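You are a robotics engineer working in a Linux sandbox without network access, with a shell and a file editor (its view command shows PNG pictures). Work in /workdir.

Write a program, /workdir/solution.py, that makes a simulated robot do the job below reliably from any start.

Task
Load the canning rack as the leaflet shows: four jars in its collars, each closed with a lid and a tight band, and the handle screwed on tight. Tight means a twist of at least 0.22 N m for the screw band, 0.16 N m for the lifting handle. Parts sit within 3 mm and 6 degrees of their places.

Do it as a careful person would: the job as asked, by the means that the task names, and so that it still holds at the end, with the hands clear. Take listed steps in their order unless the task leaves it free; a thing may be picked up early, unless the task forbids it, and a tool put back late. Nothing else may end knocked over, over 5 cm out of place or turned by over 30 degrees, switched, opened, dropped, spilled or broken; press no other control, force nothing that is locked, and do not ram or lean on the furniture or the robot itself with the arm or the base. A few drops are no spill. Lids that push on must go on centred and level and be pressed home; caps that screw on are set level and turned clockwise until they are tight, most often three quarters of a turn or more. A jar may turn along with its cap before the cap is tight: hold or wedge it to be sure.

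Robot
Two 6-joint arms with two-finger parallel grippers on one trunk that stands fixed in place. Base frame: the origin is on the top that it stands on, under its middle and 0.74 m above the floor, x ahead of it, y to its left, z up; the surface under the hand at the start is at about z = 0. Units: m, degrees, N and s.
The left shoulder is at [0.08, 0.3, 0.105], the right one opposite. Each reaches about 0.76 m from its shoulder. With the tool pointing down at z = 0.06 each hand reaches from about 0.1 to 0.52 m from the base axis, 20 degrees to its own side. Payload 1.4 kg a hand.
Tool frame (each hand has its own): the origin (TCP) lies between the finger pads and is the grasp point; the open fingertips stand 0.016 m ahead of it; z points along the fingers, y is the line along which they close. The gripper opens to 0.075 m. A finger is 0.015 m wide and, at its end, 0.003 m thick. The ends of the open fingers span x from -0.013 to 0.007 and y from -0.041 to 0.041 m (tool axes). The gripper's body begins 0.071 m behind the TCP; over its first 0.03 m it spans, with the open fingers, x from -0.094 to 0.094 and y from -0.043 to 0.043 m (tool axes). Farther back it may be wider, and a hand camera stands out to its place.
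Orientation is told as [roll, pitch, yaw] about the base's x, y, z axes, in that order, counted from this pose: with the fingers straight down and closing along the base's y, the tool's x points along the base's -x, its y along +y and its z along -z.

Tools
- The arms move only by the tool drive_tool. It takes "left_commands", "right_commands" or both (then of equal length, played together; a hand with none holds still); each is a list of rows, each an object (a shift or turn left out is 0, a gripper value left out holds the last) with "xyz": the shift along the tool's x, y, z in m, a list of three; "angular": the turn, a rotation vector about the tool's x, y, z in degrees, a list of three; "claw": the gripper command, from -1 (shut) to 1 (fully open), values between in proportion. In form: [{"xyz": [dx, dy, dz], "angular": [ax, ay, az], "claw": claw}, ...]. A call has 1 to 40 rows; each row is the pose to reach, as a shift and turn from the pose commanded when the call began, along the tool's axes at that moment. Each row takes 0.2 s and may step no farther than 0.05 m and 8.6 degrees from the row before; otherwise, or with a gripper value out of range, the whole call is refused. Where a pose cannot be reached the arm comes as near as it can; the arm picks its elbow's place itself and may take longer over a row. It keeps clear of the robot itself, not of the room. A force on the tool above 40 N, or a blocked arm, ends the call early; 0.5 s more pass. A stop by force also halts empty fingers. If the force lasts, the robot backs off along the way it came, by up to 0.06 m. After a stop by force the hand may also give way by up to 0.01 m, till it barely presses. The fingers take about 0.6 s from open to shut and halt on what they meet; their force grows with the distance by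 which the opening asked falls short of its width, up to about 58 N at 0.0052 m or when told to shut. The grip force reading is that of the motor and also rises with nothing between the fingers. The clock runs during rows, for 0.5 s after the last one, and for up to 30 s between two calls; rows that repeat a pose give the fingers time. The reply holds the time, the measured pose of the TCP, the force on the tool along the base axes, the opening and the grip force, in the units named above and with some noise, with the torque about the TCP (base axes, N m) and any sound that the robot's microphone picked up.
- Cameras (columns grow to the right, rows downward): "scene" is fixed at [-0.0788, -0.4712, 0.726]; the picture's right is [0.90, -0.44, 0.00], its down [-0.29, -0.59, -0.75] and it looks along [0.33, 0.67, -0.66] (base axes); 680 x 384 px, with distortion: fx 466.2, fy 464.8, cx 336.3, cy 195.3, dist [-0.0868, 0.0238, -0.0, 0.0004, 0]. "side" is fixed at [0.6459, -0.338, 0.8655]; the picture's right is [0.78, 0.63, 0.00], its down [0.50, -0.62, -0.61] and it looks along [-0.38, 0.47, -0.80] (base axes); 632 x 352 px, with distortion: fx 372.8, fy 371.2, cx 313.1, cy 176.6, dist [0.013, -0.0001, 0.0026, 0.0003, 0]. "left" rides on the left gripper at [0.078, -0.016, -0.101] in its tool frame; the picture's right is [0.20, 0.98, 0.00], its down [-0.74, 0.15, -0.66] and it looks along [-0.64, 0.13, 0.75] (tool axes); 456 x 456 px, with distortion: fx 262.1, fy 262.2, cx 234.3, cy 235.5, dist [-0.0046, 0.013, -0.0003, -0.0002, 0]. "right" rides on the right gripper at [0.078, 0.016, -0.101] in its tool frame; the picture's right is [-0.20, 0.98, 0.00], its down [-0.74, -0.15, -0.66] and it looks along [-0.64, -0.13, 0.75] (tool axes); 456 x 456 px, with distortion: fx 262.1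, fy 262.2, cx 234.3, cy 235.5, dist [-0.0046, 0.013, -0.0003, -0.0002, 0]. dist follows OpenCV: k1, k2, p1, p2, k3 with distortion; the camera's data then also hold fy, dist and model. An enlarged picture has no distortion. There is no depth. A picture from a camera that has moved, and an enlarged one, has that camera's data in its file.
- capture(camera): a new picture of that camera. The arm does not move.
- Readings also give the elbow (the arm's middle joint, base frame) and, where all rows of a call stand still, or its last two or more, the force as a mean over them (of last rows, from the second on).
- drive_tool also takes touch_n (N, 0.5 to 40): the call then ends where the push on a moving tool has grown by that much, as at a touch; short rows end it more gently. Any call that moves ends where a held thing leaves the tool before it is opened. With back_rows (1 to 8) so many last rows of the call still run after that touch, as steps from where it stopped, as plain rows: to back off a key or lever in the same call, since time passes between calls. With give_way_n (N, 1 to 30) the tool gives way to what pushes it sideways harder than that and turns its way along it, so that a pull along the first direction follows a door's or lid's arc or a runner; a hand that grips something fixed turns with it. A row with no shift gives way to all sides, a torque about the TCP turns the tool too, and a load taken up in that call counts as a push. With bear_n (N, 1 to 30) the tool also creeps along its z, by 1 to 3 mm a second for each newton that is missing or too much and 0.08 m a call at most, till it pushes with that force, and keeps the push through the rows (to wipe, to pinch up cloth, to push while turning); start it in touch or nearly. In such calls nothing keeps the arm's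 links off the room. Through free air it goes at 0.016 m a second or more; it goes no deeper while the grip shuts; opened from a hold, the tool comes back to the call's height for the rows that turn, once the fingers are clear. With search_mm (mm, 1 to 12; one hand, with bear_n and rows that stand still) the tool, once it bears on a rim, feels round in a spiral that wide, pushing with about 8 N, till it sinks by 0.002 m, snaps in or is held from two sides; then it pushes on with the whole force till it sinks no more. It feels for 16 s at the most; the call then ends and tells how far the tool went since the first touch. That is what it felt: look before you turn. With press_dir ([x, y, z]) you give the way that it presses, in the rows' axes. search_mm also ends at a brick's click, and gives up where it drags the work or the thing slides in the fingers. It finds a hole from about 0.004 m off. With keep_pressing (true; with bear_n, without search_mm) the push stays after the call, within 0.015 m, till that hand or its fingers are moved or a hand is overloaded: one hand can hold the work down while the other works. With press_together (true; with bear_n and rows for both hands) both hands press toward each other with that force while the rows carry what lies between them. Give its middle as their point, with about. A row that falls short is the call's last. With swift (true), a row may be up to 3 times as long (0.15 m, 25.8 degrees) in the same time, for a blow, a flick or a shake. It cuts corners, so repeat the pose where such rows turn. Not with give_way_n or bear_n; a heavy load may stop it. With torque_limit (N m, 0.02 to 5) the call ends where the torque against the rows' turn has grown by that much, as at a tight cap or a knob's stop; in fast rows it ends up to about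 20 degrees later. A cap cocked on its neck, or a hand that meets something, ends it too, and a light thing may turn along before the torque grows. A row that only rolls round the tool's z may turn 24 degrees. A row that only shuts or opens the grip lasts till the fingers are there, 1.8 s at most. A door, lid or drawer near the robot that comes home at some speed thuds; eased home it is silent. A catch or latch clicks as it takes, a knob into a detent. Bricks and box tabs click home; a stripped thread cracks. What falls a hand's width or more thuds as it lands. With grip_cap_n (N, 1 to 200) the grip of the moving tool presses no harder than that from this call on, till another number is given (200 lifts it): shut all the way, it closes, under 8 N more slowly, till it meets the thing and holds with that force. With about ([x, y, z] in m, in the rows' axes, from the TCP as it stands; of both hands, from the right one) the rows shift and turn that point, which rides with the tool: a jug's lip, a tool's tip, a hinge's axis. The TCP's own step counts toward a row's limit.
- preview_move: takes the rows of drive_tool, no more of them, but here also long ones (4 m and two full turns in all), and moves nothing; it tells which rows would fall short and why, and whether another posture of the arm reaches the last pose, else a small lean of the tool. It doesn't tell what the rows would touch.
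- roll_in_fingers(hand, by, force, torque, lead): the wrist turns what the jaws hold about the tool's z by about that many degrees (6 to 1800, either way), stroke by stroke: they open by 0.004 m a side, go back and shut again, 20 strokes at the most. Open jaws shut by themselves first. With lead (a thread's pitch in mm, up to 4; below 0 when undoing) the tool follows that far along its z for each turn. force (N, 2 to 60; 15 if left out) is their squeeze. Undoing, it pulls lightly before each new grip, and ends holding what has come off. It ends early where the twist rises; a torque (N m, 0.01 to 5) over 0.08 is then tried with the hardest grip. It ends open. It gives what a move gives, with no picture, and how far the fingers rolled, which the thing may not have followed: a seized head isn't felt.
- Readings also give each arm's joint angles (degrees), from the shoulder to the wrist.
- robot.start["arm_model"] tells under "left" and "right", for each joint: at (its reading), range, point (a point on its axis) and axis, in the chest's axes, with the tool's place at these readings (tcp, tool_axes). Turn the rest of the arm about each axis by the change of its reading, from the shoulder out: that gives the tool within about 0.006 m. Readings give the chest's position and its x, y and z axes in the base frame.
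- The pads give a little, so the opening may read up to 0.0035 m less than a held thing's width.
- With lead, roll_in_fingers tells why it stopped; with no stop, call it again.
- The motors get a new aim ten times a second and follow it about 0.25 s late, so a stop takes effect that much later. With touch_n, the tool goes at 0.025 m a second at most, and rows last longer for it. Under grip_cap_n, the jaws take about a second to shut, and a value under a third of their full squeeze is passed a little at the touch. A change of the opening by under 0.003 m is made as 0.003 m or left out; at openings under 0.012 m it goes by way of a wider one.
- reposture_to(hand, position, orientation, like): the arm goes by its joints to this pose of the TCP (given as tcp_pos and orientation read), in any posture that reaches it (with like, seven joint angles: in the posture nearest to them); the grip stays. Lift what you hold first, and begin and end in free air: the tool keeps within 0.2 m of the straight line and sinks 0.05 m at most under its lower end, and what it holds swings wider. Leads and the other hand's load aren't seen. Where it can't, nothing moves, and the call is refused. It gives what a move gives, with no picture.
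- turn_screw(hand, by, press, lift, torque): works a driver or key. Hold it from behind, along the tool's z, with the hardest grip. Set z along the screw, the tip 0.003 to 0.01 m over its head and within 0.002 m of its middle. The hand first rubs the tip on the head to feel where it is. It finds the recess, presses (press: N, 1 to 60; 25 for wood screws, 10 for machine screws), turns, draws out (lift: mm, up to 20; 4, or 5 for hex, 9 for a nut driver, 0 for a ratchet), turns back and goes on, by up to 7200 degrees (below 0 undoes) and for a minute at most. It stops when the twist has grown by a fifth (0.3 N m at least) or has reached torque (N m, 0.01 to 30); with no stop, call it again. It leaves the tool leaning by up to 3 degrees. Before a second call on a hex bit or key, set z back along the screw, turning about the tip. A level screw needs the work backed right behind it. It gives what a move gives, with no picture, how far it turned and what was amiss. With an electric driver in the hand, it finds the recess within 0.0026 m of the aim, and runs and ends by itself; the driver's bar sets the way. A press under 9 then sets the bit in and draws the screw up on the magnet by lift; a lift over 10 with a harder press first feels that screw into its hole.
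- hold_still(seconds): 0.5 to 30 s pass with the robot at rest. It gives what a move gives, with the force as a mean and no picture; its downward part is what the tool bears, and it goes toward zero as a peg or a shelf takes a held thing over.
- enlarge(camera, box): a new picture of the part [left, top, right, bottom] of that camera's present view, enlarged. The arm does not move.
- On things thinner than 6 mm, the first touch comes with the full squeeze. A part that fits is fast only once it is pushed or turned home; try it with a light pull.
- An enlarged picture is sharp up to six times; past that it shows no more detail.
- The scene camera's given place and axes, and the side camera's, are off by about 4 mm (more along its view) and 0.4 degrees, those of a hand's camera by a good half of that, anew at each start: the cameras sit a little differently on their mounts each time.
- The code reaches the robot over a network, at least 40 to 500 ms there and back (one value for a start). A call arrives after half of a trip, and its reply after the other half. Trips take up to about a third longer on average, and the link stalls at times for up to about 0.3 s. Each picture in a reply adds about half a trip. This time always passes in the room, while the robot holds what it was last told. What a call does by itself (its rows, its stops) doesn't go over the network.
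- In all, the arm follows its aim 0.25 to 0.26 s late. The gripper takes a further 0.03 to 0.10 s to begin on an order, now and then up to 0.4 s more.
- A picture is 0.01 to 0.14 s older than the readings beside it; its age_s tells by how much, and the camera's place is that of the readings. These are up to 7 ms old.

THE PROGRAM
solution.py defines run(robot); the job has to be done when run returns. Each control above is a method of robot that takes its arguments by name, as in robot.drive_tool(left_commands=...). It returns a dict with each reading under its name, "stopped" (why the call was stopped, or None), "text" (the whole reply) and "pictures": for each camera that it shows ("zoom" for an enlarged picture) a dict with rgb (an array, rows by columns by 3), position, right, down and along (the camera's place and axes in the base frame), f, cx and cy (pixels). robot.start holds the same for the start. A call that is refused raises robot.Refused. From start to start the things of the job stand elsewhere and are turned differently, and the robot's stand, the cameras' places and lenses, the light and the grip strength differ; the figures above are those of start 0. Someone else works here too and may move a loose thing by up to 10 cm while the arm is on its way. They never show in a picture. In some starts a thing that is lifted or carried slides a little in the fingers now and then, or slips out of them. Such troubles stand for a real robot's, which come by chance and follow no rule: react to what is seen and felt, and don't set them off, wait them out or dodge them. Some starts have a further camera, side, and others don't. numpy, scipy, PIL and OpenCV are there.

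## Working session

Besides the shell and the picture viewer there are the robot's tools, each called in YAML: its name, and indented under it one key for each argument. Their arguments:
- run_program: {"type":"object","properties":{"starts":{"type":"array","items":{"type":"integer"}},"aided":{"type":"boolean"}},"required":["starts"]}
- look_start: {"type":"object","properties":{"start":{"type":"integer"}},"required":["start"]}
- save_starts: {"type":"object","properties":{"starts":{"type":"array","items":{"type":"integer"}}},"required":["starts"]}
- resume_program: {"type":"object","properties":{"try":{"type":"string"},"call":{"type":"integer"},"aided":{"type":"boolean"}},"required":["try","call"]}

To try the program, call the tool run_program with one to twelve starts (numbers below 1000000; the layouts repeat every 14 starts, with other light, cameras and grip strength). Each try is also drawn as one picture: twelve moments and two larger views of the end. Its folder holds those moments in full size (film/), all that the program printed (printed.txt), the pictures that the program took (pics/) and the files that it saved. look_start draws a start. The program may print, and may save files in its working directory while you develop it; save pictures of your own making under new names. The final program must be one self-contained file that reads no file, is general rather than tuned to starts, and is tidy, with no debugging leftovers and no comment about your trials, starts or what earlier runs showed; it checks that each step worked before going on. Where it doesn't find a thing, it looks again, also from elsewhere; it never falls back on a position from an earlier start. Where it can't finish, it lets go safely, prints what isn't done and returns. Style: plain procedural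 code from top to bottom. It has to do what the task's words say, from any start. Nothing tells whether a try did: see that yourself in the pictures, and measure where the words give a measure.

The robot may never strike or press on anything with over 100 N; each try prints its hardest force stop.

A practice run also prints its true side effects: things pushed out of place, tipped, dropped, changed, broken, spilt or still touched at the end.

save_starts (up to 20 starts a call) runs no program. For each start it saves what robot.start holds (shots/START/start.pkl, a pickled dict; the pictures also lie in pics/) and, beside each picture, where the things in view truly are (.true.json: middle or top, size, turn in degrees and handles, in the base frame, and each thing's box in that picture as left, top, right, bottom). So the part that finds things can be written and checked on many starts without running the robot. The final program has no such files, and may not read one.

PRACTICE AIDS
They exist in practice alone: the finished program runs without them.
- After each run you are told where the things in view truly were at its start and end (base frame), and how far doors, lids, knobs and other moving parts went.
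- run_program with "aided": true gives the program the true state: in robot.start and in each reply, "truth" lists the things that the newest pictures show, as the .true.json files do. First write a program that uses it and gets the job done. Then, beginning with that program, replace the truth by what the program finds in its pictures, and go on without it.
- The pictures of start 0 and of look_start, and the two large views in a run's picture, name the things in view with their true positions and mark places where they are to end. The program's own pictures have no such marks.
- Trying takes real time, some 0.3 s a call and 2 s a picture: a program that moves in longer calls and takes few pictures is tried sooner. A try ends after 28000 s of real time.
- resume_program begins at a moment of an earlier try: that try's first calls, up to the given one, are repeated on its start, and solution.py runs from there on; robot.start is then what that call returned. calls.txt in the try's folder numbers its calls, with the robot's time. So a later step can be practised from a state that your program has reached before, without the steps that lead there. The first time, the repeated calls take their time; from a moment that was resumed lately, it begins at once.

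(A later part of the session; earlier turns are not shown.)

```bash
cd /workdir && cat src/p0_head.py src/p1_kin.py src/p2_vision.py
```

```text
"""Loads the canning rack as its leaflet shows: jars, lids, screw bands, then the lifting handle.

Units are metres and radians unless a name says otherwise. A pose is a pair (position, axes), the
axes being the columns of a rotation matrix. "Read" poses are those that the motors report; all
others are true poses, got from the read ones through a calibration on the rack's hole pattern.
"""
from itertools import combinations, product

import cv2
import numpy as np
from scipy import ndimage
from scipy.optimize import least_squares, linear_sum_assignment
from scipy.spatial import cKDTree
from scipy.spatial.transform import Rotation

# The robot.
HANDS = ("left", "right")
SIDE = {"left": 1, "right": -1}
BASE_X, BASE_Y = 0.06, 0.3
SHOULDER_OUT, SHOULDER_UP = 0.02, 0.105
UPPER_ARM, FOREARM, WRIST_LINK = 0.264, 0.25224, 0.0741
ELBOW_KINK = np.arctan2(0.06, 0.245)
WRIST_TO_TCP = np.array([0.044, 0.0, 0.1662])
JOINT_LOW = np.radians([-140, -42, 2, -88, -88, -118])  # a shoulder folded farther back falls over in its play
JOINT_HIGH = np.radians([140, 118, 175, 88, 88, 118])
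JOINT_STIFFNESS = np.array([160, 200, 160, 14, 12, 8.0])
SAG = np.radians([0, 1.3, 0.3, 0, 0, 0])  # how far each joint gives unread, per metre of reach
TOOL_DOWN = np.diag([-1.0, 1.0, -1.0])
CAMERA_PLACE = np.array([0.0782, -0.0162, -0.1006])
CAMERA_RIGHT = np.array([0.203, 0.9792, 0.0])
CAMERA_ALONG = np.array([-0.6425, 0.1331, 0.7546])
OPENING = 0.075
UP = np.array([0.0, 0.0, 1.0])
FINGER_CORNERS = np.array([[x, y, z] for x, thick, z in (
    (0.007, 0.003, 0.016), (-0.008, 0.003, 0.016), (0.007, 0.031, -0.06), (-0.096, 0.031, -0.058)) for y in (0, thick)])

# The rack and its parts.
HOLE_PITCH, HOLE_ROWS = 0.01262, 12
PLATE_TOP, PLATE_HALF = 0.005, 0.085
COLLAR_OFFSET, COLLAR_INNER, COLLAR_OUTER, COLLAR_TOP = 0.0458, 0.0293, 0.032, 0.0245
BOSS_RADIUS, STUD_TOP = 0.01, 0.023
PEDESTAL_TOP = 0.024
RADIUS = {"collar": 0.033, "jar": 0.028, "lid": 0.0235, "band": 0.027}
HEIGHT = {"collar": 0.025, "jar": 0.064, "lid": 0.004, "band": 0.014}
SEAT = {"collar": 0.0, "jar": 0.004, "lid": 0.066, "band": 0.057, "handle": 0.012}  # height of the foot when in place
THREAD_TRAVEL = 0.005
LEAST_SCORE = {"jar": 0.3, "lid": 0.45, "band": 0.4, "handle": 0.43}

# How each part is held: how high up on it, how far ahead of the TCP, the opening beforehand, force, width.
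GRIPS = {"jar": {"height": 0.04, "ahead": 0.005, "opening": 0.075, "force": 25, "width": 0.0555},
         "lid": {"height": 0.002, "ahead": 0.0105, "opening": 0.066, "force": 12, "width": 0.0455},
         "band": {"height": 0.007, "ahead": 0.0095, "opening": 0.072, "force": 25, "width": 0.053},
         "handle": {"height": 0.037, "ahead": 0.006, "opening": 0.03, "force": 30, "width": 0.009},
         "knob": {"height": 0.097, "ahead": 0.001, "opening": 0.056, "force": 30, "width": 0.029}}
HANDLE_LENGTH, KNOB_MIDDLE, KNOB_RADIUS = 0.11, 0.013, 0.015

# Each part is round about an axis. Its rims: height, radius, and the range of the cosine to the line of
# sight within which the rim shows. Its flanks: height and radius at both ends.
RIMS = {"jar": [(0.059, 0.0203, -0.3, 1), (0.064, 0.02, -1, 0), (0.064, 0.0235, -0.3, 1), (0.001, 0.0275, -1, -0.3)],
        "lid": [(0.0033, 0.0235, -1, 1), (0.0043, 0.0097, -1, 1)],
        "band": [(0.014, 0.0188, -1, 1), (0.014, 0.0259, -1, 1), (0.0, 0.027, -1, -0.3)],
        "collar": [(COLLAR_TOP, COLLAR_INNER, -1, 1), (COLLAR_TOP, COLLAR_OUTER, -1, 1)],
        "handle": [(0.0, 0.009, -1, 0), (0.014, 0.009, -1, 0), (0.11, 0.008, -1, 0)],
        "knob": [(0.0905, 0.0149, -1, 0), (0.103, 0.0149, 0, 1), (0.11, 0.0093, -1, 1)],
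        "socket": [(0.0, 0.009, -1, 0), (0.014, 0.009, -1, 0.6), (0.014, 0.005, -1, 0)]}
FLANKS = {"jar": [(0.006, 0.028, 0.046, 0.028)],
          "socket": [(0.001, 0.009, 0.013, 0.009), (0.018, 0.005, 0.05, 0.005)],
          "handle": [(0.001, 0.009, 0.013, 0.009), (0.018, 0.005, 0.08, 0.005), (0.085, 0.009, 0.0905, 0.0147),
                     (0.0915, 0.0147, 0.1025, 0.0147), (0.1035, 0.0147, 0.109, 0.009)]}

# ---------------------------------------------------------------- geometry and kinematics

def turn(vector):
    """The rotation matrix of a rotation vector."""
    return cv2.Rodrigues(np.array(vector, float))[0]


def turn_between(a, b):
    """The rotation vector, in base axes, that takes the axes a to the axes b."""
    return Rotation.from_matrix(b @ a.T).as_rotvec()


def unit(v):
    return v / np.linalg.norm(v, axis=-1, keepdims=True)


def wrap(angle):
    return (angle + np.pi) % (2 * np.pi) - np.pi


def at_height(point, z):
    return np.array([point[0], point[1], z])


def tool_axes(yaw, lean=0.0):
    """Fingers down and closing level; the camera looks toward yaw, and lean tips the fingers that way."""
    return turn(UP * yaw) @ turn([0, -lean, 0]) @ TOOL_DOWN


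def arm_base(hand):
    return np.array([BASE_X, SIDE[hand] * BASE_Y, 0.0])


def bearing(hand, point):
    """Direction and level distance of a point from the arm's base."""
    d = point[:2] - arm_base(hand)[:2]
    return np.arctan2(d[1], d[0]), np.hypot(*d)


def forward(hand, q):
    """The TCP's pose at the joint angles q (base, shoulder, elbow, wrist pitch, wrist yaw, roll)."""
    slopes = np.array([q[1], q[1] + q[2] - ELBOW_KINK, q[1] + q[2] + q[3]])
    lengths = np.array([UPPER_ARM, FOREARM, WRIST_LINK])
    swing = turn(UP * q[0])
    wrist = swing @ [SHOULDER_OUT + lengths @ np.sin(slopes), 0, SHOULDER_UP + lengths @ np.cos(slopes)]
    axes = swing @ turn([0, slopes[2], 0]) @ turn([q[4], 0, 0]) @ turn(UP * q[5])
    return arm_base(hand) + wrist + axes @ WRIST_TO_TCP, axes


def inverse(hand, pose):
    """Joint angles for a pose, elbow up; the elbow's is below its range where the pose is too far."""
    wrist = pose[0] - pose[1] @ WRIST_TO_TCP - arm_base(hand)
    swing = np.arctan2(wrist[1], wrist[0])
    m = turn(-UP * swing) @ pose[1]
    slope = np.arctan2(m[0, 2], m[2, 2]) % (2 * np.pi)
    out = np.hypot(wrist[0], wrist[1]) - SHOULDER_OUT - WRIST_LINK * np.sin(slope)
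    up = wrist[2] - SHOULDER_UP - WRIST_LINK * np.cos(slope)
    cosine = (out ** 2 + up ** 2 - UPPER_ARM ** 2 - FOREARM ** 2) / (2 * UPPER_ARM * FOREARM)
    bend = np.arccos(np.clip(cosine, -1, 1))
    shoulder = np.arctan2(out, up) - np.arctan2(FOREARM * np.sin(bend), UPPER_ARM + FOREARM * np.cos(bend))
    elbow = bend + ELBOW_KINK if cosine < 1 else 1 - cosine
    return np.array([swing, shoulder, elbow, slope - shoulder - elbow,
                     -np.arcsin(m[1, 2]), np.arctan2(m[1, 0], m[1, 1])])


def true_pose(hand, errors, read):
    """Where the TCP truly is at a read pose. errors: six joint offsets, the base's tilt and shift."""
    position, axes = forward(hand, inverse(hand, read) + errors[:6] + SAG * bearing(hand, read[0])[1])
    tilt = turn([errors[6], errors[7], 0])
    return arm_base(hand) + errors[8:11] + tilt @ (position - arm_base(hand)), tilt @ axes


def joints_for(arm, pose):
    """The joint readings at which the TCP is truly at this pose."""
    hand, errors = arm["hand"], arm["errors"]
    tilt = turn([errors[6], errors[7], 0]).T
    level = arm_base(hand) + tilt @ (pose[0] - arm_base(hand) - errors[8:11]), tilt @ pose[1]
    q = inverse(hand, level) - errors[:6]
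    return q - SAG * bearing(hand, forward(hand, q)[0])[1]


def joint_room(q):
    """How far the tightest joint is from its end; a nearly stretched elbow counts as near its end."""
    return min(np.min(q - JOINT_LOW), np.min(JOINT_HIGH - q), (q[2] - ELBOW_KINK - np.radians(12)) / 2)


def camera_mount(hand, errors):
    """The hand camera's pose in the tool frame. errors[11:] are its shift and turn on the mount."""
    mirror = np.array([1, SIDE[hand], 1])
    along = unit(CAMERA_ALONG * mirror)
    down = unit(np.cross(along, CAMERA_RIGHT * mirror * SIDE[hand]))
    axes = np.stack([np.cross(down, along), down, along], 1)
    return CAMERA_PLACE * mirror + errors[11:14], turn(errors[14:17]) @ axes


def compose(a, b):
    return a[0] + a[1] @ b[0], a[1] @ b[1]


def invert(a):
    return -a[1].T @ a[0], a[1].T


def read_pose(reply, hand):
    angles = Rotation.from_euler("xyz", reply[hand + "_orientation"], degrees=True)
    return np.array(reply[hand + "_tcp_pos"], float), angles.as_matrix() @ TOOL_DOWN


# ---------------------------------------------------------------- pictures

def make_view(picture, pose):
    """A picture together with its lens and the pose of its camera."""
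    lens = np.array([[picture["f"], 0, picture["cx"]], [0, picture.get("fy", picture["f"]), picture["cy"]],
                     [0, 0, 1]], float)
    return {"rgb": np.asarray(picture["rgb"], np.float32), "lens": lens, "pose": pose,
            "dist": np.array(picture.get("dist", np.zeros(5)), float)}


def fixed_view(picture):
    axes = np.stack([picture["right"], picture["down"], picture["along"]], 1)
    return make_view(picture, (np.array(picture["position"], float), Rotation.from_matrix(axes).as_matrix()))


def project(view, points):
    """Pixel positions of points; those behind the camera or far to its side land outside the picture."""
    local = (np.asarray(points) - view["pose"][0]) @ view["pose"][1]
    depth = np.maximum(local[..., 2], 1e-6)
    x, y = np.clip(local[..., 0] / depth, -2, 2), np.clip(local[..., 1] / depth, -2, 2)
    k1, k2, p1, p2, k3 = view["dist"]
    r2 = x * x + y * y
    gain = 1 + r2 * (k1 + r2 * (k2 + r2 * k3))
    u = x * gain + 2 * p1 * x * y + p2 * (r2 + 2 * x * x)
    v = y * gain + 2 * p2 * x * y + p1 * (r2 + 2 * y * y)
    lens = view["lens"]
    return np.stack([lens[0, 0] * u + lens[0, 2], lens[1, 1] * v + lens[1, 2]], -1)


def sight_lines(view, pixels):
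    flat = cv2.undistortPoints(np.asarray(pixels, float).reshape(-1, 1, 2), view["lens"], view["dist"])
    return unit(np.c_[flat.reshape(-1, 2), np.ones(len(flat))]) @ view["pose"][1].T


def on_level(view, pixels, z):
    """Where the sight lines through pixels meet the level z."""
    lines = sight_lines(view, pixels)
    return view["pose"][0] + lines * ((z - view["pose"][0][2]) / lines[:, 2])[:, None]


def sample(image, pixels):
    """The picture's values at pixel positions given as a rows by columns by 2 array."""
    pixels = pixels.astype(np.float32)
    return cv2.remap(image, pixels[..., 0], pixels[..., 1], cv2.INTER_CUBIC, borderMode=cv2.BORDER_REPLICATE)


def in_picture(view, pixels, border=1):
    rows, columns = view["rgb"].shape[:2]
    return np.all((pixels >= border) & (pixels <= np.array([columns, rows]) - 1 - border), -1)


def level_grid(centre, half, step):
    """Points of a level square about centre: rows run along x and columns along y."""
    ticks = np.arange(-round(half / step), round(half / step) + 1) * step
    return np.asarray(centre) + np.stack(np.broadcast_arrays(ticks[:, None], ticks[None, :], 0.0), -1)


def circle(radius, count):
    angles = np.arange(count) * 2 * np.pi / count
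    return radius * np.stack([np.cos(angles), np.sin(angles), 0 * angles], 1)


# ---------------------------------------------------------------- the rack's holes

def find_holes(view, centre, half):
    """Pixel positions of dark dots of the holes' size on the level of the rack's plate."""
    step = 0.0005
    grid = level_grid(at_height(centre, PLATE_TOP), half, step)
    pixels = project(view, grid)
    grey = np.maximum(sample(view["rgb"], pixels).mean(2), 0) + 8
    shade = np.log(grey)
    smooth = cv2.GaussianBlur(shade, (0, 0), 2.2)
    blob = cv2.GaussianBlur(shade, (0, 0), 5.8) - cv2.GaussianBlur(shade, (0, 0), 2.9)
    inside = ndimage.minimum_filter(in_picture(view, pixels), 17, mode="constant")
    inside[:10], inside[-10:], inside[:, :10], inside[:, -10:] = False, False, False, False
    ring = np.round(circle(8.5, 12)).astype(int)
    down, across = np.mgrid[-7:8, -7:8]
    dots = []
    for row, column in zip(*np.nonzero((blob == ndimage.maximum_filter(blob, 9)) & (blob > 0.05) & inside)):
        around = np.sort(smooth[row + ring[:, 0], column + ring[:, 1]])
        if around[0] - smooth[row, column] < 0.3:
            continue
        light, dark = np.exp(around[3]), np.exp(smooth[row, column])
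        patch = grey[row - 7:row + 8, column - 7:column + 8]
        weight = np.clip(0.75 - (patch - dark) / (light - dark), 0, 0.5) * (np.hypot(down, across) < 7.2)
        shift = np.array([(weight * down).sum(), (weight * across).sum(), 0]) / weight.sum()
        dots.append(grid[row, column] + shift * step)
    return project(view, np.array(dots).reshape(-1, 3))


def grow_lattice(points, seed, side):
    """Number the points that lie on the square lattice through seed with this side, growing outward."""
    mapping = np.array([[side[0], -side[1], seed[0]], [side[1], side[0], seed[1]], [0, 0, 1]])
    for reach, slack in ((1.5, 0.2), (2.5, 0.2), (4, 0.2), (6, 0.2), (9, 0.17), (16, 0.14), (16, 0.1)):
        exact = cv2.perspectiveTransform(points[None], np.linalg.inv(mapping))[0]
        index = np.round(exact)
        good = (np.hypot(*(exact - index).T) < slack) & (np.hypot(*index.T) < reach)
        design = np.c_[index[good], np.ones(good.sum())]
        if good.sum() < 3 or np.linalg.matrix_rank(design) < 3:
            return np.zeros(len(points), bool), index
        mapping = np.vstack([np.linalg.lstsq(design, points[good], rcond=None)[0].T, [0, 0, 1]])
        if good.sum() >= 14 and np.linalg.svd(index[good] - index[good].mean(0))[1][1] > 4:
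            mapping = cv2.findHomography(index[good], points[good])[0]
        if mapping is None or abs(np.linalg.det(mapping)) < 1e-9:
            return np.zeros(len(points), bool), index
    return good, index


def hole_is_hidden(places, eye):
    """Whether holes (in the rack's frame) are missing or hidden from the eye by the boss or a collar."""
    hidden = (np.abs(places[:, :2]).max(1) > HOLE_PITCH * HOLE_ROWS / 2) | (np.hypot(*places[:, :2].T) < BOSS_RADIUS)
    at_rim = places + (eye - places) * (COLLAR_TOP - PLATE_TOP) / (eye[2] - PLATE_TOP)
    for collar in collar_places((np.zeros(3), np.eye(3))):
        foot, rim = np.hypot(*(places - collar)[:, :2].T), np.hypot(*(at_rim - collar)[:, :2].T)
        hidden |= (np.minimum(foot, rim) < COLLAR_OUTER) & (np.maximum(foot, rim) > COLLAR_INNER)
    return hidden


def collar_places(rack):
    corners = np.array([[1, 1, 0], [-1, 1, 0], [-1, -1, 0], [1, -1, 0]]) * COLLAR_OFFSET
    return rack[0] + corners @ rack[1].T


def solve_camera(view, points, pixels, guess):
    """The camera pose that sees points at pixels, and the median error in pixels."""
    shift, axes = invert(guess)
    spin, shift = cv2.Rodrigues(axes)[0], shift.reshape(3, 1).copy()
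    keep = np.ones(len(points), bool)
    for _ in range(3):
        _, spin, shift = cv2.solvePnP(points[keep], pixels[keep], view["lens"], view["dist"], spin, shift, True)
        pose = invert((shift.ravel(), turn(spin.ravel())))
        error = np.hypot(*(project({**view, "pose": pose}, points) - pixels).T)
        keep = error < max(3 * np.median(error), 0.15)
    return pose, np.median(error)


def sight_rack(view, centre, half, known=None, trusted=True):
    """The rack's pose as this view has it, from the holes near centre; None if they do not tell.

    The pose has all six freedoms, so that it shows the error of the camera's pose as well. An earlier
    pose settles which of the four like sides is which and, if trusted, a count of the rows left in doubt.
    """
    pixels = find_holes(view, centre, half)
    if len(pixels) < 10:
        return None
    points = on_level(view, pixels, PLATE_TOP)[:, :2]
    gaps, near = cKDTree(points).query(points, 4)
    misfit = np.abs(gaps[:, 1:3] / HOLE_PITCH - 1).max(1)
    seeds = np.argsort(misfit + 0.1 * np.abs(gaps[:, 3] / HOLE_PITCH - 1))[:12]
    good, index = max((grow_lattice(points, points[k], points[near[k, 1]] - points[k]) for k in seeds),
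                      key=lambda fit: fit[0].sum())
    if good.sum() < 10:
        return None
    points, pixels = points[good], pixels[good]
    lattice = np.c_[index[good] * HOLE_PITCH, np.full(len(points), PLATE_TOP)]
    affine = np.linalg.lstsq(np.c_[lattice[:, :2], np.ones(len(points))], points, rcond=None)[0]
    rough = at_height(affine[2], 0), turn(UP * np.arctan2(affine[0, 1], affine[0, 0]))
    eye, error = solve_camera(view, lattice, pixels, compose(invert(rough), view["pose"]))
    found = compose(view["pose"], invert(eye))
    if error > 0.6 or found[1][2, 2] < np.cos(np.radians(12)) or abs(found[0][2]) > 0.04:
        return None
    choices = []
    for i in np.arange(-HOLE_ROWS, HOLE_ROWS) + 0.5:
        for j in np.arange(-HOLE_ROWS, HOLE_ROWS) + 0.5:
            middle = np.array([i, j, 0]) * HOLE_PITCH
            if (np.abs(lattice - middle).max(1) > HOLE_PITCH * HOLE_ROWS / 2).sum() > 3:
                continue
            place = found[0] + found[1] @ middle
            misses = hole_is_hidden(lattice - middle, eye[0] - middle).sum()
            moved = known is None or not trusted or np.hypot(*(place - known[0])[:2]) > HOLE_PITCH / 2
            choices.append((misses + 3.5 * moved, misses, place))
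    choices.sort(key=lambda choice: choice[0])
    if not choices or choices[0][1] > 0.15 * len(lattice) or (choices[1:] and choices[1][0] - choices[0][0] < 3):
        return None
    quarters = [found[1] @ turn(UP * k * np.pi / 2) for k in range(4)]
    axes = max(quarters, key=lambda m: m[:, 0] @ (np.eye(3) if known is None else known[1])[:, 0])
    return choices[0][2], axes


def levelled(pose):
    return at_height(pose[0], 0), turn(UP * np.arctan2(pose[1][1, 0] - pose[1][0, 1], pose[1][0, 0] + pose[1][1, 1]))



# ---------------------------------------------------------------- outlines

def edges_of(view):
    """The picture's thin edges, as unit vectors at twice the angle of their normals; faint ones shorter."""
    if "edges" not in view:
        blur = np.clip(view["lens"][0, 0] / 350, 1.0, 2.2)
        shade = cv2.GaussianBlur(np.log(view["rgb"] + 20), (0, 0), blur)
        slope = cv2.Sobel(shade, -1, 1, 0, scale=blur / 8) + 1j * cv2.Sobel(shade, -1, 0, 1, scale=blur / 8)
        doubled = (slope ** 2).sum(2)
        size, normal = np.sqrt(np.abs(doubled)), np.exp(0.5j * np.angle(doubled))
        pixels = np.dstack(np.meshgrid(np.arange(size.shape[1]), np.arange(size.shape[0])))
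        across = np.dstack([normal.real, normal.imag])
        ridge = (size >= sample(size, pixels + across)) & (size > sample(size, pixels - across))
        edges = normal ** 2 * ridge * np.clip(size / 0.06, 0, 1) * np.abs(across).max(2) ** -1
        view["edges"] = np.dstack([edges.real, edges.imag]).astype(np.float32)
    return view["edges"]


def edge_support(view, points, tangents, slack):
    """For each point of an outline: about 1 if an edge runs along it within slack pixels, else about 0."""
    field = cv2.GaussianBlur(edges_of(view), (0, 0), slack) * np.float32(np.sqrt(2 * np.pi) * slack)
    pixels = project(view, points)
    way = project(view, points + 1e-4 * tangents) - pixels
    doubled = np.exp(2j * np.arctan2(way[..., 0], -way[..., 1]))
    found = np.stack([ndimage.map_coordinates(field[..., k], [pixels[..., 1], pixels[..., 0]], order=1) for k in (0, 1)])
    return np.clip(found[0] * doubled.real + found[1] * doubled.imag, -1, 1)


def outline(kind, places, axes, eye):
    """Points and tangents of the outline that a part shows the eye, for arrays of its place and axis."""
    angles = (np.arange(32) + 0.5) * np.pi / 16
    marks = [(height, radius, np.cos(angle), np.sin(angle), 0, 0) for height, radius, low, high in RIMS[kind]
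             for angle in angles[::1 if radius > 0.012 else 2] if low <= np.cos(angle) <= high]
    for low, first, high, last in FLANKS.get(kind, []):
        marks += [(low + part * (high - low), first + part * (last - first), 0, side, 1, (last - first) / (high - low))
                  for part in np.linspace(0, 1, int((high - low) / 0.006) + 3) for side in (-1, 1)]
    height, radius, cosine, sine, flank, slope = np.array(marks).T[..., None]
    axes = np.asarray(axes)[..., None, :]
    middles = np.asarray(places)[..., None, :] + height * axes
    along = ((middles - eye) * axes).sum(-1, keepdims=True)
    off = middles - eye - along * axes
    grazing = np.clip((slope * along - radius) / np.linalg.norm(off, axis=-1, keepdims=True), -1, 1)
    cosine, sine = np.where(flank, grazing, cosine), np.where(flank, sine * np.sqrt(1 - grazing ** 2), sine)
    outward = cosine * unit(off) + sine * np.cross(axes, unit(off))
    return middles + radius * outward, np.where(flank, axes + slope * outward, np.cross(axes, outward))


def hand_mask(view):
    """Which pixels of a hand camera's picture show the hand itself or what it holds."""
    if "mask" not in view:
        mask = np.zeros(view["rgb"].shape[:2], np.uint8)
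        own = {**view, "pose": camera_mount(view["hand"], np.zeros(17))}
        half = view["opening"] / 2
        corners = [(FINGER_CORNERS + [0, half, 0]) * [1, side, 1] for side in (-1, 1)]
        corners.append(np.array([[x, y, -0.058] for x in (0.007, -0.5) for y in (-0.1, 0.1)] + [[0.007, 0, -0.09]]))
        if view["held"]:
            corners.append(outline(view["held"]["kind"], view["held"]["place"], view["held"]["axis"], own["pose"][0])[0])
        for each in corners:
            cv2.fillConvexPoly(mask, cv2.convexHull(project(own, each).astype(np.int32)), 1)
        view["mask"] = ndimage.distance_transform_edt(mask == 0) < 0.04 * view["lens"][0, 0]
    return view["mask"]


def lookup(view, image, points):
    """An image's values at the pixels where the view has these points; zero outside the picture."""
    pixels = project(view, points)
    return ndimage.map_coordinates(image, [pixels[..., 1] + 0.5, pixels[..., 0] + 0.5], order=0, prefilter=False)


def outline_score(view, kind, places, axes, slack):
    """The mean support of a part's outline; what the view cannot see of it counts for nothing."""
    points, tangents = outline(kind, places, axes, view["pose"][0])
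    return (edge_support(view, points, tangents, slack) * lookup(view, ~hand_mask(view), points)).mean(-1)


def climb(score, count, pixels, least_slack=1.0):
    """The values, count of them, at which score(values, slack) is highest, and that score.

    The search goes from coarse to fine; a value of one stands for a move of about that many pixels.
    """
    ticks = np.stack(np.meshgrid(*[np.arange(-2, 3)] * count), -1).reshape(-1, count)
    values, scale = np.zeros(count), 1.0
    while scale * pixels > 0.15 * least_slack:
        scores = score(values + scale * ticks, max(least_slack, 1.2 * scale * pixels))
        values = values + scale * ticks[scores.argmax()]
        scale /= 2
    return values, scores.max()


def fit_part(view, part, shifts=np.eye(3)[:2], depth=False, swings=(), pivot=0.0, doubt=0.004):
    """The part fitted to the view from a guess that is off by doubt at most, with its score.

    It may move along shifts, with depth also toward the camera, and swing about the point pivot up its axis.
    """
    kind, axis = part["kind"], part["axis"]
    sight = part["place"] + axis * RIMS[kind][0][0] - view["pose"][0]
    pixel = np.linalg.norm(sight) / view["lens"][0, 0]
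    step = max(1.5 * pixel, doubt / 4)
    shifts = np.array([step * shift for shift in shifts] + [0.012 * sight] * depth).reshape(-1, 3)
    swings = np.reshape(swings, (-1, 3)) * step / 0.05

    def placed(values):
        turned = unit(axis + values[..., len(shifts):] @ swings)
        return part["place"] + values[..., :len(shifts)] @ shifts + (axis - turned) * pivot, turned

    values, score = climb(lambda values, slack: outline_score(view, kind, *placed(values), slack),
                          len(shifts) + len(swings), step / pixel, max(1.0, 0.0003 / pixel))
    return {**part, **dict(zip(("place", "axis"), placed(values))), "score": score}


def fit_resting(view, part, depth=False):
    """fit_part for a part that stands or lies on something level."""
    if part["axis"][2] > 0.5:
        return fit_part(view, part, depth=depth)
    return fit_part(view, part, swings=np.cross(UP, part["axis"]), pivot=HANDLE_LENGTH / 2)


def fit_knob(view, handle, shifts, depth=False):
    """The handle, seen from its top, shifted to where the view has its knob."""
    return {**fit_part(view, {**handle, "kind": "knob"}, shifts, depth, doubt=0.01), "kind": "handle"}


def fit_socket(view, handle, swings):
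    """The handle, seen from its top, swung about its knob to where the view has its socket."""
    length = HANDLE_LENGTH - KNOB_MIDDLE
    axes = unit(handle["axis"] + np.mgrid[-0.024:0.024:0.0005, -0.005:0.005:0.0005].reshape(2, -1).T @ swings / length)
    places = handle["place"] + (handle["axis"] - axes) * length
    best = outline_score(view, "socket", places, axes, 1.5).argmax()
    guess = {**handle, "kind": "socket", "place": places[best], "axis": axes[best]}
    return {**fit_part(view, guess, [], False, swings / 4, length, 0), "kind": "handle"}


def upright(kind, place):
    return {"kind": kind, "place": np.asarray(place, float), "axis": UP}


# ---------------------------------------------------------------- colours and finding parts

def chroma_of(view):
    """Log ratios of red to green and of green to blue."""
    shade = np.log(cv2.GaussianBlur(view["rgb"], (0, 0), 1.2) + 8)
    return shade[..., :2] - shade[..., 1:]


def bench_chroma(views):
    """The commonest warm chroma in these views, which is the bench's."""
    chroma = np.concatenate([chroma_of(view)[~hand_mask(view)][::7] for view in views])
    counts, first, second = np.histogram2d(*chroma.T, [np.arange(0, 0.6, 0.01), np.arange(0.18, 1, 0.01)])
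    row, column = np.unravel_index(ndimage.gaussian_filter(counts, 3).argmax(), counts.shape)
    return np.array([first[row], second[column]]) + 0.005


def colours_of(view, bench):
    """Masks of the colours that tell the parts apart, judged against the bench's chroma."""
    red, yellow = np.moveaxis(chroma_of(view) - bench, 2, 0)
    hue = red - 0.35 * yellow
    grey = cv2.GaussianBlur(view["rgb"].mean(2), (0, 0), 1.2)
    free = ~hand_mask(view)
    glare = view["rgb"][..., 0] > 238
    wood = free & (hue < 0.08) & (hue > -0.07 - 0.07 * glare) & (yellow > -0.1) & (yellow < 0.45)
    light = np.median(grey[wood]) if wood.any() else 128
    return {"wood": wood & (grey > 0.25 * light), "red": free & (hue > 0.25),
            "gold": free & (hue < -0.065) & (yellow > -0.2), "dark": free & (grey < 0.5 * light) & (yellow < 0.05),
            "grey": free & (yellow < -0.12) & (hue < 0.1)}


def share(view, mask, places, offsets):
    """For each place, the share of the points at these offsets from it that have the mask's colour."""
    return lookup(view, mask, np.asarray(places)[..., None, :] + offsets).mean(-1)


def has_colour(view, colours, kind, places):
    """Whether an upright part standing at each of these places fits the colours that the view has there."""
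    if kind == "jar":
        return share(view, colours["red"], places, np.r_[circle(0.014, 8) + UP * 0.055, circle(0.014, 8) + UP * 0.03]) > 0.4
    if kind == "lid":
        return share(view, colours["gold"], places, np.r_[circle(0.017, 10), circle(0.005, 6)] + UP * 0.004) > 0.6
    return share(view, colours["gold"], places, circle(0.0225, 16) + UP * 0.014) > 0.45


def level_places(view, z, stride):
    """Points of the level z behind every stride-th pixel, up to 65 degrees off the vertical."""
    rows, columns = np.nonzero(~hand_mask(view)[::stride, ::stride])
    lines = sight_lines(view, stride * np.c_[columns, rows])
    lines = lines[lines[:, 2] < -np.cos(np.radians(65))]
    return view["pose"][0] + lines * ((z - view["pose"][0][2]) / lines[:, 2:])


def best_fits(view, kind, places, axes):
    """Fits from the best of these guesses that lie apart from each other."""
    found = []
    scores = outline_score(view, kind, places, axes, 1.6) if len(places) else np.zeros(0)
    while len(scores) and scores.max() > 0.225 and len(found) < 8:
        best = scores.argmax()
        found.append(fit_resting(view, {"kind": kind, "place": places[best], "axis": axes[best]}))
        scores[np.linalg.norm(places - places[best], axis=1) < (0.13 if kind == "handle" else 0.035)] = 0
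    return [part for part in found if part["score"] > LEAST_SCORE[kind]]


def find_round_parts(view, colours):
    found = []
    for kind, z in (("jar", 0), ("lid", PEDESTAL_TOP), ("lid", 0), ("band", 0)):
        top = UP * RIMS[kind][0][0]
        places = level_places(view, z + top[2], 2) - top
        places = places[has_colour(view, colours, kind, places)]
        found += best_fits(view, kind, places, np.tile(UP, (len(places), 1)))
    return found


def find_handle(view, colours):
    """The handle lies on its black knob and its socket; its axis runs from the socket to the knob."""
    knobs = level_places(view, KNOB_RADIUS, 3)
    knobs = knobs[(share(view, colours["dark"], knobs, circle(0.007, 8)) > 0.7)
                  & (share(view, colours["dark"], knobs, circle(0.026, 12)) < 0.55)]
    axes = unit(circle(1, 120) + UP * 0.06)
    sockets = knobs[:, None] - axes * (HANDLE_LENGTH - KNOB_MIDDLE)
    shaft = np.linspace(0.005, 0.075, 8)[:, None] * axes[:, None]
    beside = np.concatenate([shaft + side * np.cross(UP, axes)[:, None] for side in (-0.016, 0.016)], 1)
    fitting = (share(view, colours["grey"], sockets, shaft) > 0.6) & (share(view, colours["wood"], sockets, beside) > 0.3)
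    return best_fits(view, "handle", sockets[fitting], np.broadcast_to(axes, sockets.shape)[fitting])
```

```bash
cd /workdir && cat src/p3_motion.py src/p4_map.py
```

```text
# ---------------------------------------------------------------- moving and looking

def make_arms(robot):
    """Each arm's state; the latest reply is shared between them."""
    reply = dict(robot.start)
    views = {hand: make_view(robot.start["pictures"][hand], None) for hand in HANDS}
    return {hand: {"robot": robot, "hand": hand, "errors": np.zeros(17), "reply": reply, "lens": view["lens"],
                   "pixels": np.array(view["rgb"].shape[1::-1]), "held": None} for hand, view in views.items()}


def reading(arm, name):
    return arm["reply"][arm["hand"] + "_" + name]


def tcp_pose(arm):
    return true_pose(arm["hand"], arm["errors"], read_pose(arm["reply"], arm["hand"]))


def joints_now(arm):
    return inverse(arm["hand"], read_pose(arm["reply"], arm["hand"]))


def reaches(arm, pose, room=0.02):
    return joint_room(joints_for(arm, pose)) > room


def within_reach(arm, pose):
    """The pose, shifted toward the middle of the arm's range by as much as it needs."""
    direction, distance = bearing(arm["hand"], pose[0])
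    step = 0.005 * np.sign(0.28 - distance) * np.array([np.cos(direction), np.sin(direction), 0])
    shifted = [(pose[0] + count * step, pose[1]) for count in range(int(abs(0.28 - distance) / 0.005) + 1)]
    return next((each for each in shifted if reaches(arm, each, 0.05)), shifted[-1])


def drive(arm, rows, **options):
    arm["reply"].update(arm["robot"].drive_tool(**{arm["hand"] + "_commands": rows}, **options))
    return arm["reply"]["stopped"]


def row_to(start, pose):
    """The drive_tool row that leads from one pose to another."""
    return {"xyz": ((pose[0] - start[0]) @ start[1]).tolist(),
            "angular": np.degrees(turn_between(start[1], pose[1]) @ start[1]).tolist()}


def joint_path(corners, step=np.radians(2)):
    path = [corners[0]]
    for a, b in zip(corners, corners[1:]):
        path.extend(np.linspace(a, b, int(np.abs(b - a).max() / step) + 2)[1:])


def follow(arm, corners, stride=0.04, claw=None, **options):
    """Move through these joint angles, easing in and out. Returns why it stopped, or None."""
    path = joint_path([joints_now(arm)] + list(corners))
    poses = [forward(arm["hand"], q) for q in path]
    steps = [max(np.linalg.norm(b[0] - a[0]) / stride, np.linalg.norm(turn_between(a[1], b[1])) / np.radians(7.8))
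             for a, b in zip(poses, poses[1:])]
    progress = np.r_[0, np.cumsum(steps)]
    ease = min(0.5, progress[-1] / 3)
    marks = np.r_[np.linspace(ease, progress[-1] - ease, int(progress[-1] - 2 * ease) + 2), progress[-1]]
    poses = [forward(arm["hand"], [np.interp(mark, progress, angle) for angle in path.T]) for mark in marks]
    start = forward(arm["hand"], path[0])
    while poses:
        batch, poses = poses[:40], poses[40:]
        rows = [row_to(start, pose) for pose in batch]
        stopped = drive(arm, rows if claw is None else [{**row, "claw": claw} for row in rows], **options)
        if stopped:
            return stopped
        start = batch[-1]
    return None


def slide(arm, pose, stride=0.02, **options):
    """Move in a straight line to a pose near by. Returns why it stopped, or None."""
    start = tcp_pose(arm)
    spin = turn_between(start[1], pose[1])
    parts = np.linspace(0, 1, int(np.linalg.norm(pose[0] - start[0]) / 0.02) + 2)[1:]
    corners = [joints_for(arm, (start[0] + part * (pose[0] - start[0]), turn(part * spin) @ start[1])) for part in parts]
    return follow(arm, corners, stride, **options)


def settle(arm, pose, within=0.0007, tries=4):
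    """Work the joints' friction out until the TCP rests at the pose; returns the distance left."""
    aim = forward(arm["hand"], joints_for(arm, pose))
    for attempt in range(tries + 1):
        now = read_pose(arm["reply"], arm["hand"])
        gap, twist = np.linalg.norm(aim[0] - now[0]), np.linalg.norm(turn_between(now[1], aim[1]))
        if attempt == tries or (gap < within and twist < np.radians(0.6)):
            return gap
        if gap > 0.01 or twist > np.radians(4):
            slide(arm, pose)
        else:
            part = 1 if gap > 0.0025 else 0.7
            drive(arm, [{name: [part * value for value in values] for name, values in row_to(now, aim).items()}] * 2)


def creep(arm, pose, way, beyond):
    """Move gently in the direction way to a pose and that far beyond, or to a touch. Returns the distance left.

    The joints' friction can feel like a touch, so an early one counts only if the tool then gets no farther.
    """
    left = np.inf
    for _ in range(4):
        stopped = slide(arm, (pose[0] + beyond * way, pose[1]), touch_n=6)
        before, left = left, (pose[0] - tcp_pose(arm)[0]) @ way
        if not stopped or left < 0.002 or before - left < 0.0007:
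            break
    return left


def claw_for(opening):
    return float(np.clip(2 * opening / OPENING - 1, -1, 1))


def set_fingers(arm, opening, **options):
    drive(arm, [{"claw": claw_for(opening)}] * 2, **options)


def camera_pose(arm):
    return compose(tcp_pose(arm), camera_mount(arm["hand"], arm["errors"]))


def look(arm, box=None):
    """A new view from the hand's camera, of the whole picture or of an enlarged box."""
    robot, hand = arm["robot"], arm["hand"]
    if box is None:
        picture = robot.capture(camera=hand)["pictures"][hand]
    else:
        picture = robot.enlarge(camera=hand, box=[int(value) for value in box])["pictures"]["zoom"]
    return {**make_view(picture, camera_pose(arm)), "hand": hand, "read": read_pose(arm["reply"], hand),
            "opening": reading(arm, "gripper_width"), "held": arm["held"]}


def look_at(arm, point, half):
    """An enlarged view of what lies within half of a point."""
    whole = {"lens": arm["lens"], "dist": np.zeros(5), "pose": camera_pose(arm)}
    size = np.clip(arm["lens"][0, 0] * half / (np.asarray(point) - whole["pose"][0]).dot(whole["pose"][1][:, 2]), 40, 220)
    middle = np.clip(project(whole, point), size, arm["pixels"] - size)
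    return look(arm, np.r_[middle - size, middle + size])


def looking_pose(arm, point, height, lean, twist=0.0, off=np.radians(20)):
    """The pose at this height from which the camera has the point that far off the fingers' direction."""
    axes = tool_axes(bearing(arm["hand"], point)[0], lean) @ turn(UP * twist)
    sight, camera = axes @ [-np.sin(off), 0, np.cos(off)], axes @ (CAMERA_PLACE * [1, 0, 1])
    return point - camera + sight * (height + camera[2] - point[2]) / sight[2], axes


# ---------------------------------------------------------------- what stands where

MAP_STEP = 0.005
MAP_GRID = level_grid([0.3, 0, 0], 1.05, MAP_STEP)[100:-100]


def map_value(layer, points):
    cells = (np.asarray(points)[..., :2] - MAP_GRID[0, 0, :2]) / MAP_STEP
    return ndimage.map_coordinates(layer, np.moveaxis(cells, -1, 0), order=1, mode="nearest")


def distance_to(cells):
    return MAP_STEP * ndimage.distance_transform_edt(~cells) if cells.any() else np.ones(cells.shape)


def bare_cells(view, colours):
    """The map's cells in which this view sees the bare bench."""
    sight = MAP_GRID - view["pose"][0]
    steep = np.hypot(sight[..., 0], sight[..., 1]) < np.tan(np.radians(66)) * view["pose"][0][2]
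    return steep & lookup(view, ndimage.binary_opening(colours["wood"], iterations=2), MAP_GRID)


def draw_map(world):
    """Distances to tall and to low obstacles. Tall is what lies off the bench or covers much of it."""
    labels = ndimage.label(world["bare"])[0]
    sizes = np.bincount(labels.ravel())[labels] * world["bare"]
    bench = np.zeros(labels.shape, np.uint8)
    cv2.fillConvexPoly(bench, cv2.convexHull(np.argwhere(sizes > 0.1 * sizes.max())[:, ::-1].astype(np.int32)), 1)
    own = np.zeros(labels.shape, bool)
    for centre in [arm_base(hand) for hand in HANDS] + [np.zeros(3)]:
        own |= np.linalg.norm(MAP_GRID - centre, axis=2) < 0.13
    covered = (sizes < 40) & ~own
    if world["rack"] is None:
        covered &= bench == 0
    else:
        covered &= np.abs((MAP_GRID - world["rack"][0]) @ world["rack"][1]).max(2) > PLATE_HALF + 0.015
    to_bulk = distance_to(distance_to(~covered) > 0.06)
    tall = covered & (to_bulk < 0.085)
    for part in world["parts"]:
        near = np.linalg.norm(MAP_GRID - at_height(middle_of(part), 0), axis=2) < (0.065 if part["kind"] == "handle" else 0.04)
        tall &= ~near | (to_bulk < 0.055)
        covered &= ~near | (part["kind"] == "lid")
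    world["to_tall"] = distance_to(tall) - distance_to(~tall)
    world["to_low"] = distance_to(ndimage.binary_opening(covered, iterations=2))


def middle_of(part):
    return part["place"] + part["axis"] * (HANDLE_LENGTH / 2 if part["kind"] == "handle" else 0)


def apart(a, b):
    return np.hypot(*(np.asarray(a) - b)[:2])


def over_rack(world, point, margin=0.0):
    return np.abs(((point - world["rack"][0]) @ world["rack"][1])[:2]).max() < PLATE_HALF + margin


def clashes(a, b):
    """Whether two sightings must be of one and the same thing."""
    kinds = {a["kind"], b["kind"]}
    return apart(middle_of(a), middle_of(b)) < (0.04 if "handle" not in kinds or len(kinds) == 1 else 0.025)


def is_gone(view, colours, part):
    """Whether the view shows the part's place well, and no such part in it."""
    around = part["place"] + circle(0.03, 8) + UP * 0.02
    if np.linalg.norm(part["place"] - view["pose"][0]) > 0.36 or not lookup(view, ~hand_mask(view), around).all():
        return False
    if part["kind"] == "handle":
        return share(view, colours["wood"], part["place"], np.linspace(0, 0.1, 8)[:, None] * part["axis"]) > 0.6
    top = circle(RADIUS[part["kind"]] - 0.005, 12) + UP * 0.8 * HEIGHT[part["kind"]]
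    other = colours["wood"] | colours["grey"] if part["kind"] == "lid" else colours["wood"]
    return share(view, other, part["place"], top) > 0.8 and not has_colour(view, colours, part["kind"], part["place"])


def colours_in(world, view):
    return colours_of(view, world["chroma"][view["hand"]])


def note_parts(world, view):
    """Bring the list of loose parts up to date with what this view shows."""
    colours = colours_in(world, view)
    parts = [part for part in world["parts"] if not is_gone(view, colours, part)]
    eye = view["pose"][0]
    for part in find_round_parts(view, colours) + find_handle(view, colours):
        middle = middle_of(part)
        behind_load = any(top != "collar" for top in world["load"]) and over_rack(
            world, middle + (eye - middle) * (0.07 - middle[2]) / (eye[2] - middle[2]), 0.01)
        bench_around = map_value(world["bare"] * 1.0, middle + circle(0.05, 24)).mean()
        if over_rack(world, middle) or behind_load or bench_around < (0.4 if part["kind"] == "lid" else 0.25):
            continue
        unusual = part["kind"] == "lid" and middle[2] < PEDESTAL_TOP / 2
        part["merit"] = part["score"] * min(1, 0.3 / np.linalg.norm(middle - eye)) * (0.85 if unusual else 1)
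        if all(part["merit"] > other["merit"] for other in parts if clashes(part, other)):
            parts = [other for other in parts if not clashes(part, other)] + [part]
    world["parts"] = parts


def note_bench(world, view):
    world["bare"] |= bare_cells(view, colours_in(world, view))


def forget(world, part):
    world["parts"] = [other for other in world["parts"] if other is not part]


def slot_foot(world, slot, kind):
    return collar_places(world["rack"])[slot] + UP * SEAT[kind]


# ---------------------------------------------------------------- keeping clear

def hand_balls(hand, opening):
    """Balls (x, y, z, radius) that cover the hand, in the tool frame."""
    balls = [[x, y, -0.076, 0.017] for x in (-0.084, -0.046, -0.008) for y in (-0.032, 0, 0.032)]
    balls += [[-0.044, 0, z, 0.032] for z in (-0.11, -0.15, -0.19)]
    balls += [[0.076, -0.016 * SIDE[hand], -0.108, 0.024], [0.04, 0, -0.125, 0.02], [0.0, 0, -0.125, 0.02]]
    for part in np.linspace(0, 1, 7):
        radius = 0.002 + 0.012 * part
        for x in np.linspace(-0.006 - 0.078 * part, 0.007 - radius, 2 + int(3 * part)):
            balls += [[x, side * (opening / 2 + radius), 0.014 - 0.072 * part, radius] for side in (-1, 1)]
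    return np.array(balls)


def part_balls(part):
    """Balls that cover the underside of a part."""
    if part["kind"] == "handle":
        return np.array([[*(part["place"] + part["axis"] * along), radius] for along, radius in
                         ((0.007, 0.01), (0.03, 0.006), (0.05, 0.006), (0.07, 0.006), (0.097, 0.016))])
    across = unit(np.cross(part["axis"], [0, 1, 0.01]))
    frame = np.array([across, np.cross(part["axis"], across), part["axis"]])
    return np.c_[part["place"] + (circle(RADIUS[part["kind"]] - 0.006, 8) + UP * 0.006) @ frame, np.full(8, 0.006)]


def moved_part(pose, part):
    return {**part, "place": pose[0] + pose[1] @ part["place"], "axis": pose[1] @ part["axis"]}


def tool_balls(arm, opening=None, held=None):
    balls = hand_balls(arm["hand"], reading(arm, "gripper_width") if opening is None else opening)
    held = held or arm["held"]
    return balls if held is None else np.r_[balls, part_balls(held)]


def arm_balls(arm, q, balls):
    """The tool's balls, then the wrist motor's, then eight for the arm's links, in the base frame."""
    hand = arm["hand"]
    position, axes = true_pose(hand, arm["errors"], forward(hand, q))
    q = q + arm["errors"][:6]
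    wrist = position - axes @ WRIST_TO_TCP
    motor = wrist + axes @ turn(-UP * q[5]) @ [-0.052, 0, -0.016]
    swing = turn(UP * q[0])
    shoulder = arm_base(hand) + arm["errors"][8:11] + swing @ [SHOULDER_OUT, 0, SHOULDER_UP]
    elbow = shoulder + swing @ [np.sin(q[1]), 0, np.cos(q[1])] * UPPER_ARM
    knuckle = wrist - swing @ [np.sin(q[1:4].sum()), 0, np.cos(q[1:4].sum())] * WRIST_LINK
    links = np.r_[np.linspace(knuckle, elbow, 4), np.linspace(elbow, shoulder, 5)[1:]]
    return np.r_[np.c_[position + balls[:, :3] @ axes.T, balls[:, 3]], [[*motor, 0.048]], np.c_[links, np.full(8, 0.048)]]


def other_arm(world, arm):
    return world["arms"]["left" if arm["hand"] == "right" else "right"]


def obstacles_for(world, arm, spare=None, parked=False):
    """Posts (x, y, radius, top) for all but what stands at the point spare, and the other arm's balls."""
    posts = [[0, 0, 0.05, 1]] + [[*arm_base(hand)[:2], 0.05, 0.15] for hand in HANDS]
    for part in world["parts"]:
        if spare is not None and apart(middle_of(part), spare) < 0.025:
            continue
        if part["kind"] == "handle":
            posts += [[x, y, radius, z + radius] for x, y, z, radius in part_balls(part)]
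        else:
            posts.append([*part["place"][:2], RADIUS[part["kind"]], part["place"][2] + HEIGHT[part["kind"]]])
    if world["rack"] is not None:
        tall = SEAT["handle"] + HANDLE_LENGTH + THREAD_TRAVEL
        rack = [[*world["rack"][0][:2], 0.016, tall if world["handle_on"] else STUD_TOP]]
        for place, top in zip(collar_places(world["rack"]), world["load"]):
            rack += [[*place[:2], 0.046, PLATE_TOP], [*place[:2], RADIUS["collar"], HEIGHT["collar"]],
                     [*place[:2], RADIUS["jar"], SEAT[top] + HEIGHT[top]]]
        posts += [post for post in rack if spare is None or apart(post[:2], spare[:2]) > 0.02]
    other = other_arm(world, arm)
    q = joints_for(other, parking_pose(world, other)) if parked else joints_now(other)
    return np.array(posts), arm_balls(other, q, tool_balls(other))


def ball_gap(a, b):
    return (np.linalg.norm(a[:, None, :3] - b[:, :3], axis=2) - a[:, None, 3] - b[:, 3]).min()


def gaps(world, obstacles, balls):
    """The least gaps to the things near by, to the tall things, and to the robot's links."""
    posts, other = obstacles
    hand, radius = balls[:-8, :3], balls[:-8, 3]
    out = np.linalg.norm(hand[:, None, :2] - posts[:, :2], axis=2) - posts[:, 2]
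    up = hand[:, 2:] - posts[:, 3]
    to_posts = np.hypot(np.maximum(out, 0), np.maximum(up, 0)) + np.minimum(np.maximum(out, up), 0)
    to_low = np.maximum(map_value(world["to_low"], hand), hand[:, 2] - 0.008) + 0.005
    return ((np.minimum(to_posts.min(1), to_low) - radius).min(), (map_value(world["to_tall"], hand) - radius).min(),
            min(ball_gap(balls, other) - 0.015, ball_gap(balls[:-9], balls[-4:])))


def crowding(world, obstacles, balls):
    """A cost that is zero with room to spare and about four at a touch."""
    near, tall, links = gaps(world, obstacles, balls)
    return (4 * max(1 - near / 0.012, 0) ** 2 + 4 * max(1 - links / 0.015, 0) ** 2
            + 2 * max(1 - tall / 0.04, 0) + 3 * max(1 - tall / 0.012, 0))


def stance(hand, swing, radius, z, lean):
    """A pose given by the degrees that the arm swings outward, its distance from the base, height and lean."""
    direction = SIDE[hand] * np.radians(swing)
    return (arm_base(hand) + [radius * np.cos(direction), radius * np.sin(direction), z],
            tool_axes(direction, np.radians(lean)))


def drawn_in(arm, pose, radius, z):
    """The pose drawn in to at most that radius and raised to at least that height."""
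    direction, distance = bearing(arm["hand"], pose[0])
    position = pose[0] - max(distance - radius, 0) * np.array([np.cos(direction), np.sin(direction), 0])
    return within_reach(arm, (at_height(position, max(position[2], z)), pose[1]))


def go_to(world, arm, pose, opening=None):
    """Move to a pose in free air by the clearest of a few ways."""
    obstacles, balls = obstacles_for(world, arm), tool_balls(arm, opening)
    start, goal = joints_now(arm), joints_for(arm, pose)
    ways = [[goal]]
    for radius, z in ((0.3, 0.15), (0.22, 0.17)):
        first, last = (joints_for(arm, drawn_in(arm, each, radius, z)) for each in (tcp_pose(arm), pose))
        ways += [[first, goal], [last, goal], [first, last, goal]]
    first, last = (np.clip(q + np.radians([0, -8, -12, 12, 0, 0]), JOINT_LOW + 0.05, JOINT_HIGH - 0.05) for q in (start, goal))
    ways += [[first, goal], [last, goal], [first, last, goal]]

    def cost(way):
        path = joint_path([start] + way, np.radians(4))
        places = [arm_balls(arm, q, balls) for q in path]
        lengths = [np.linalg.norm(b[:, :3] - a[:, :3], axis=1).max() for a, b in zip(places, places[1:])]
        costs = [crowding(world, obstacles, each) + 20 * max(0.085 - (each[:-8, 2] - each[:-8, 3]).min(), 0) for each in places]
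        return np.dot(lengths, 0.5 + np.add(costs[1:], costs[:-1]) / 2) + 0.3 * max(costs) + 100 * (min(map(joint_room, way)) < 0)

    claw = None if opening is None else claw_for(opening)
    stopped = follow(arm, min(ways, key=cost), 0.03 if arm["held"] else 0.04, claw)
    if stopped and not arm["held"]:
        raise RuntimeError(f"the {arm['hand']} arm was stopped on its way ({stopped})")
    return stopped


def over_bench(world, arm, pose):
    """Whether the hand at this pose is well clear of the walls and of all else that is tall."""
    balls = arm_balls(arm, joints_for(arm, pose), tool_balls(arm))[:-8]
    return (map_value(world["to_tall"], balls[:, :3]) - balls[:, 3]).min() > 0.015


def parking_pose(world, arm):
    """The arm drawn in and swung outward as far as there is room."""
    poses = [stance(arm["hand"], swing, 0.16, 0.17, 10) for swing in (80, 65, 50, 35, 20, 0)]
    return next((pose for pose in poses if over_bench(world, arm, pose)), poses[-1])


def park(world, arm):
    pose = parking_pose(world, arm)
    if np.linalg.norm(tcp_pose(arm)[0] - pose[0]) > 0.05:
        go_to(world, arm, pose)


def travel(world, arm, pose, opening=None):
    """Park the other arm, then go to a pose."""
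    park(world, other_arm(world, arm))
    return go_to(world, arm, pose, opening)
```

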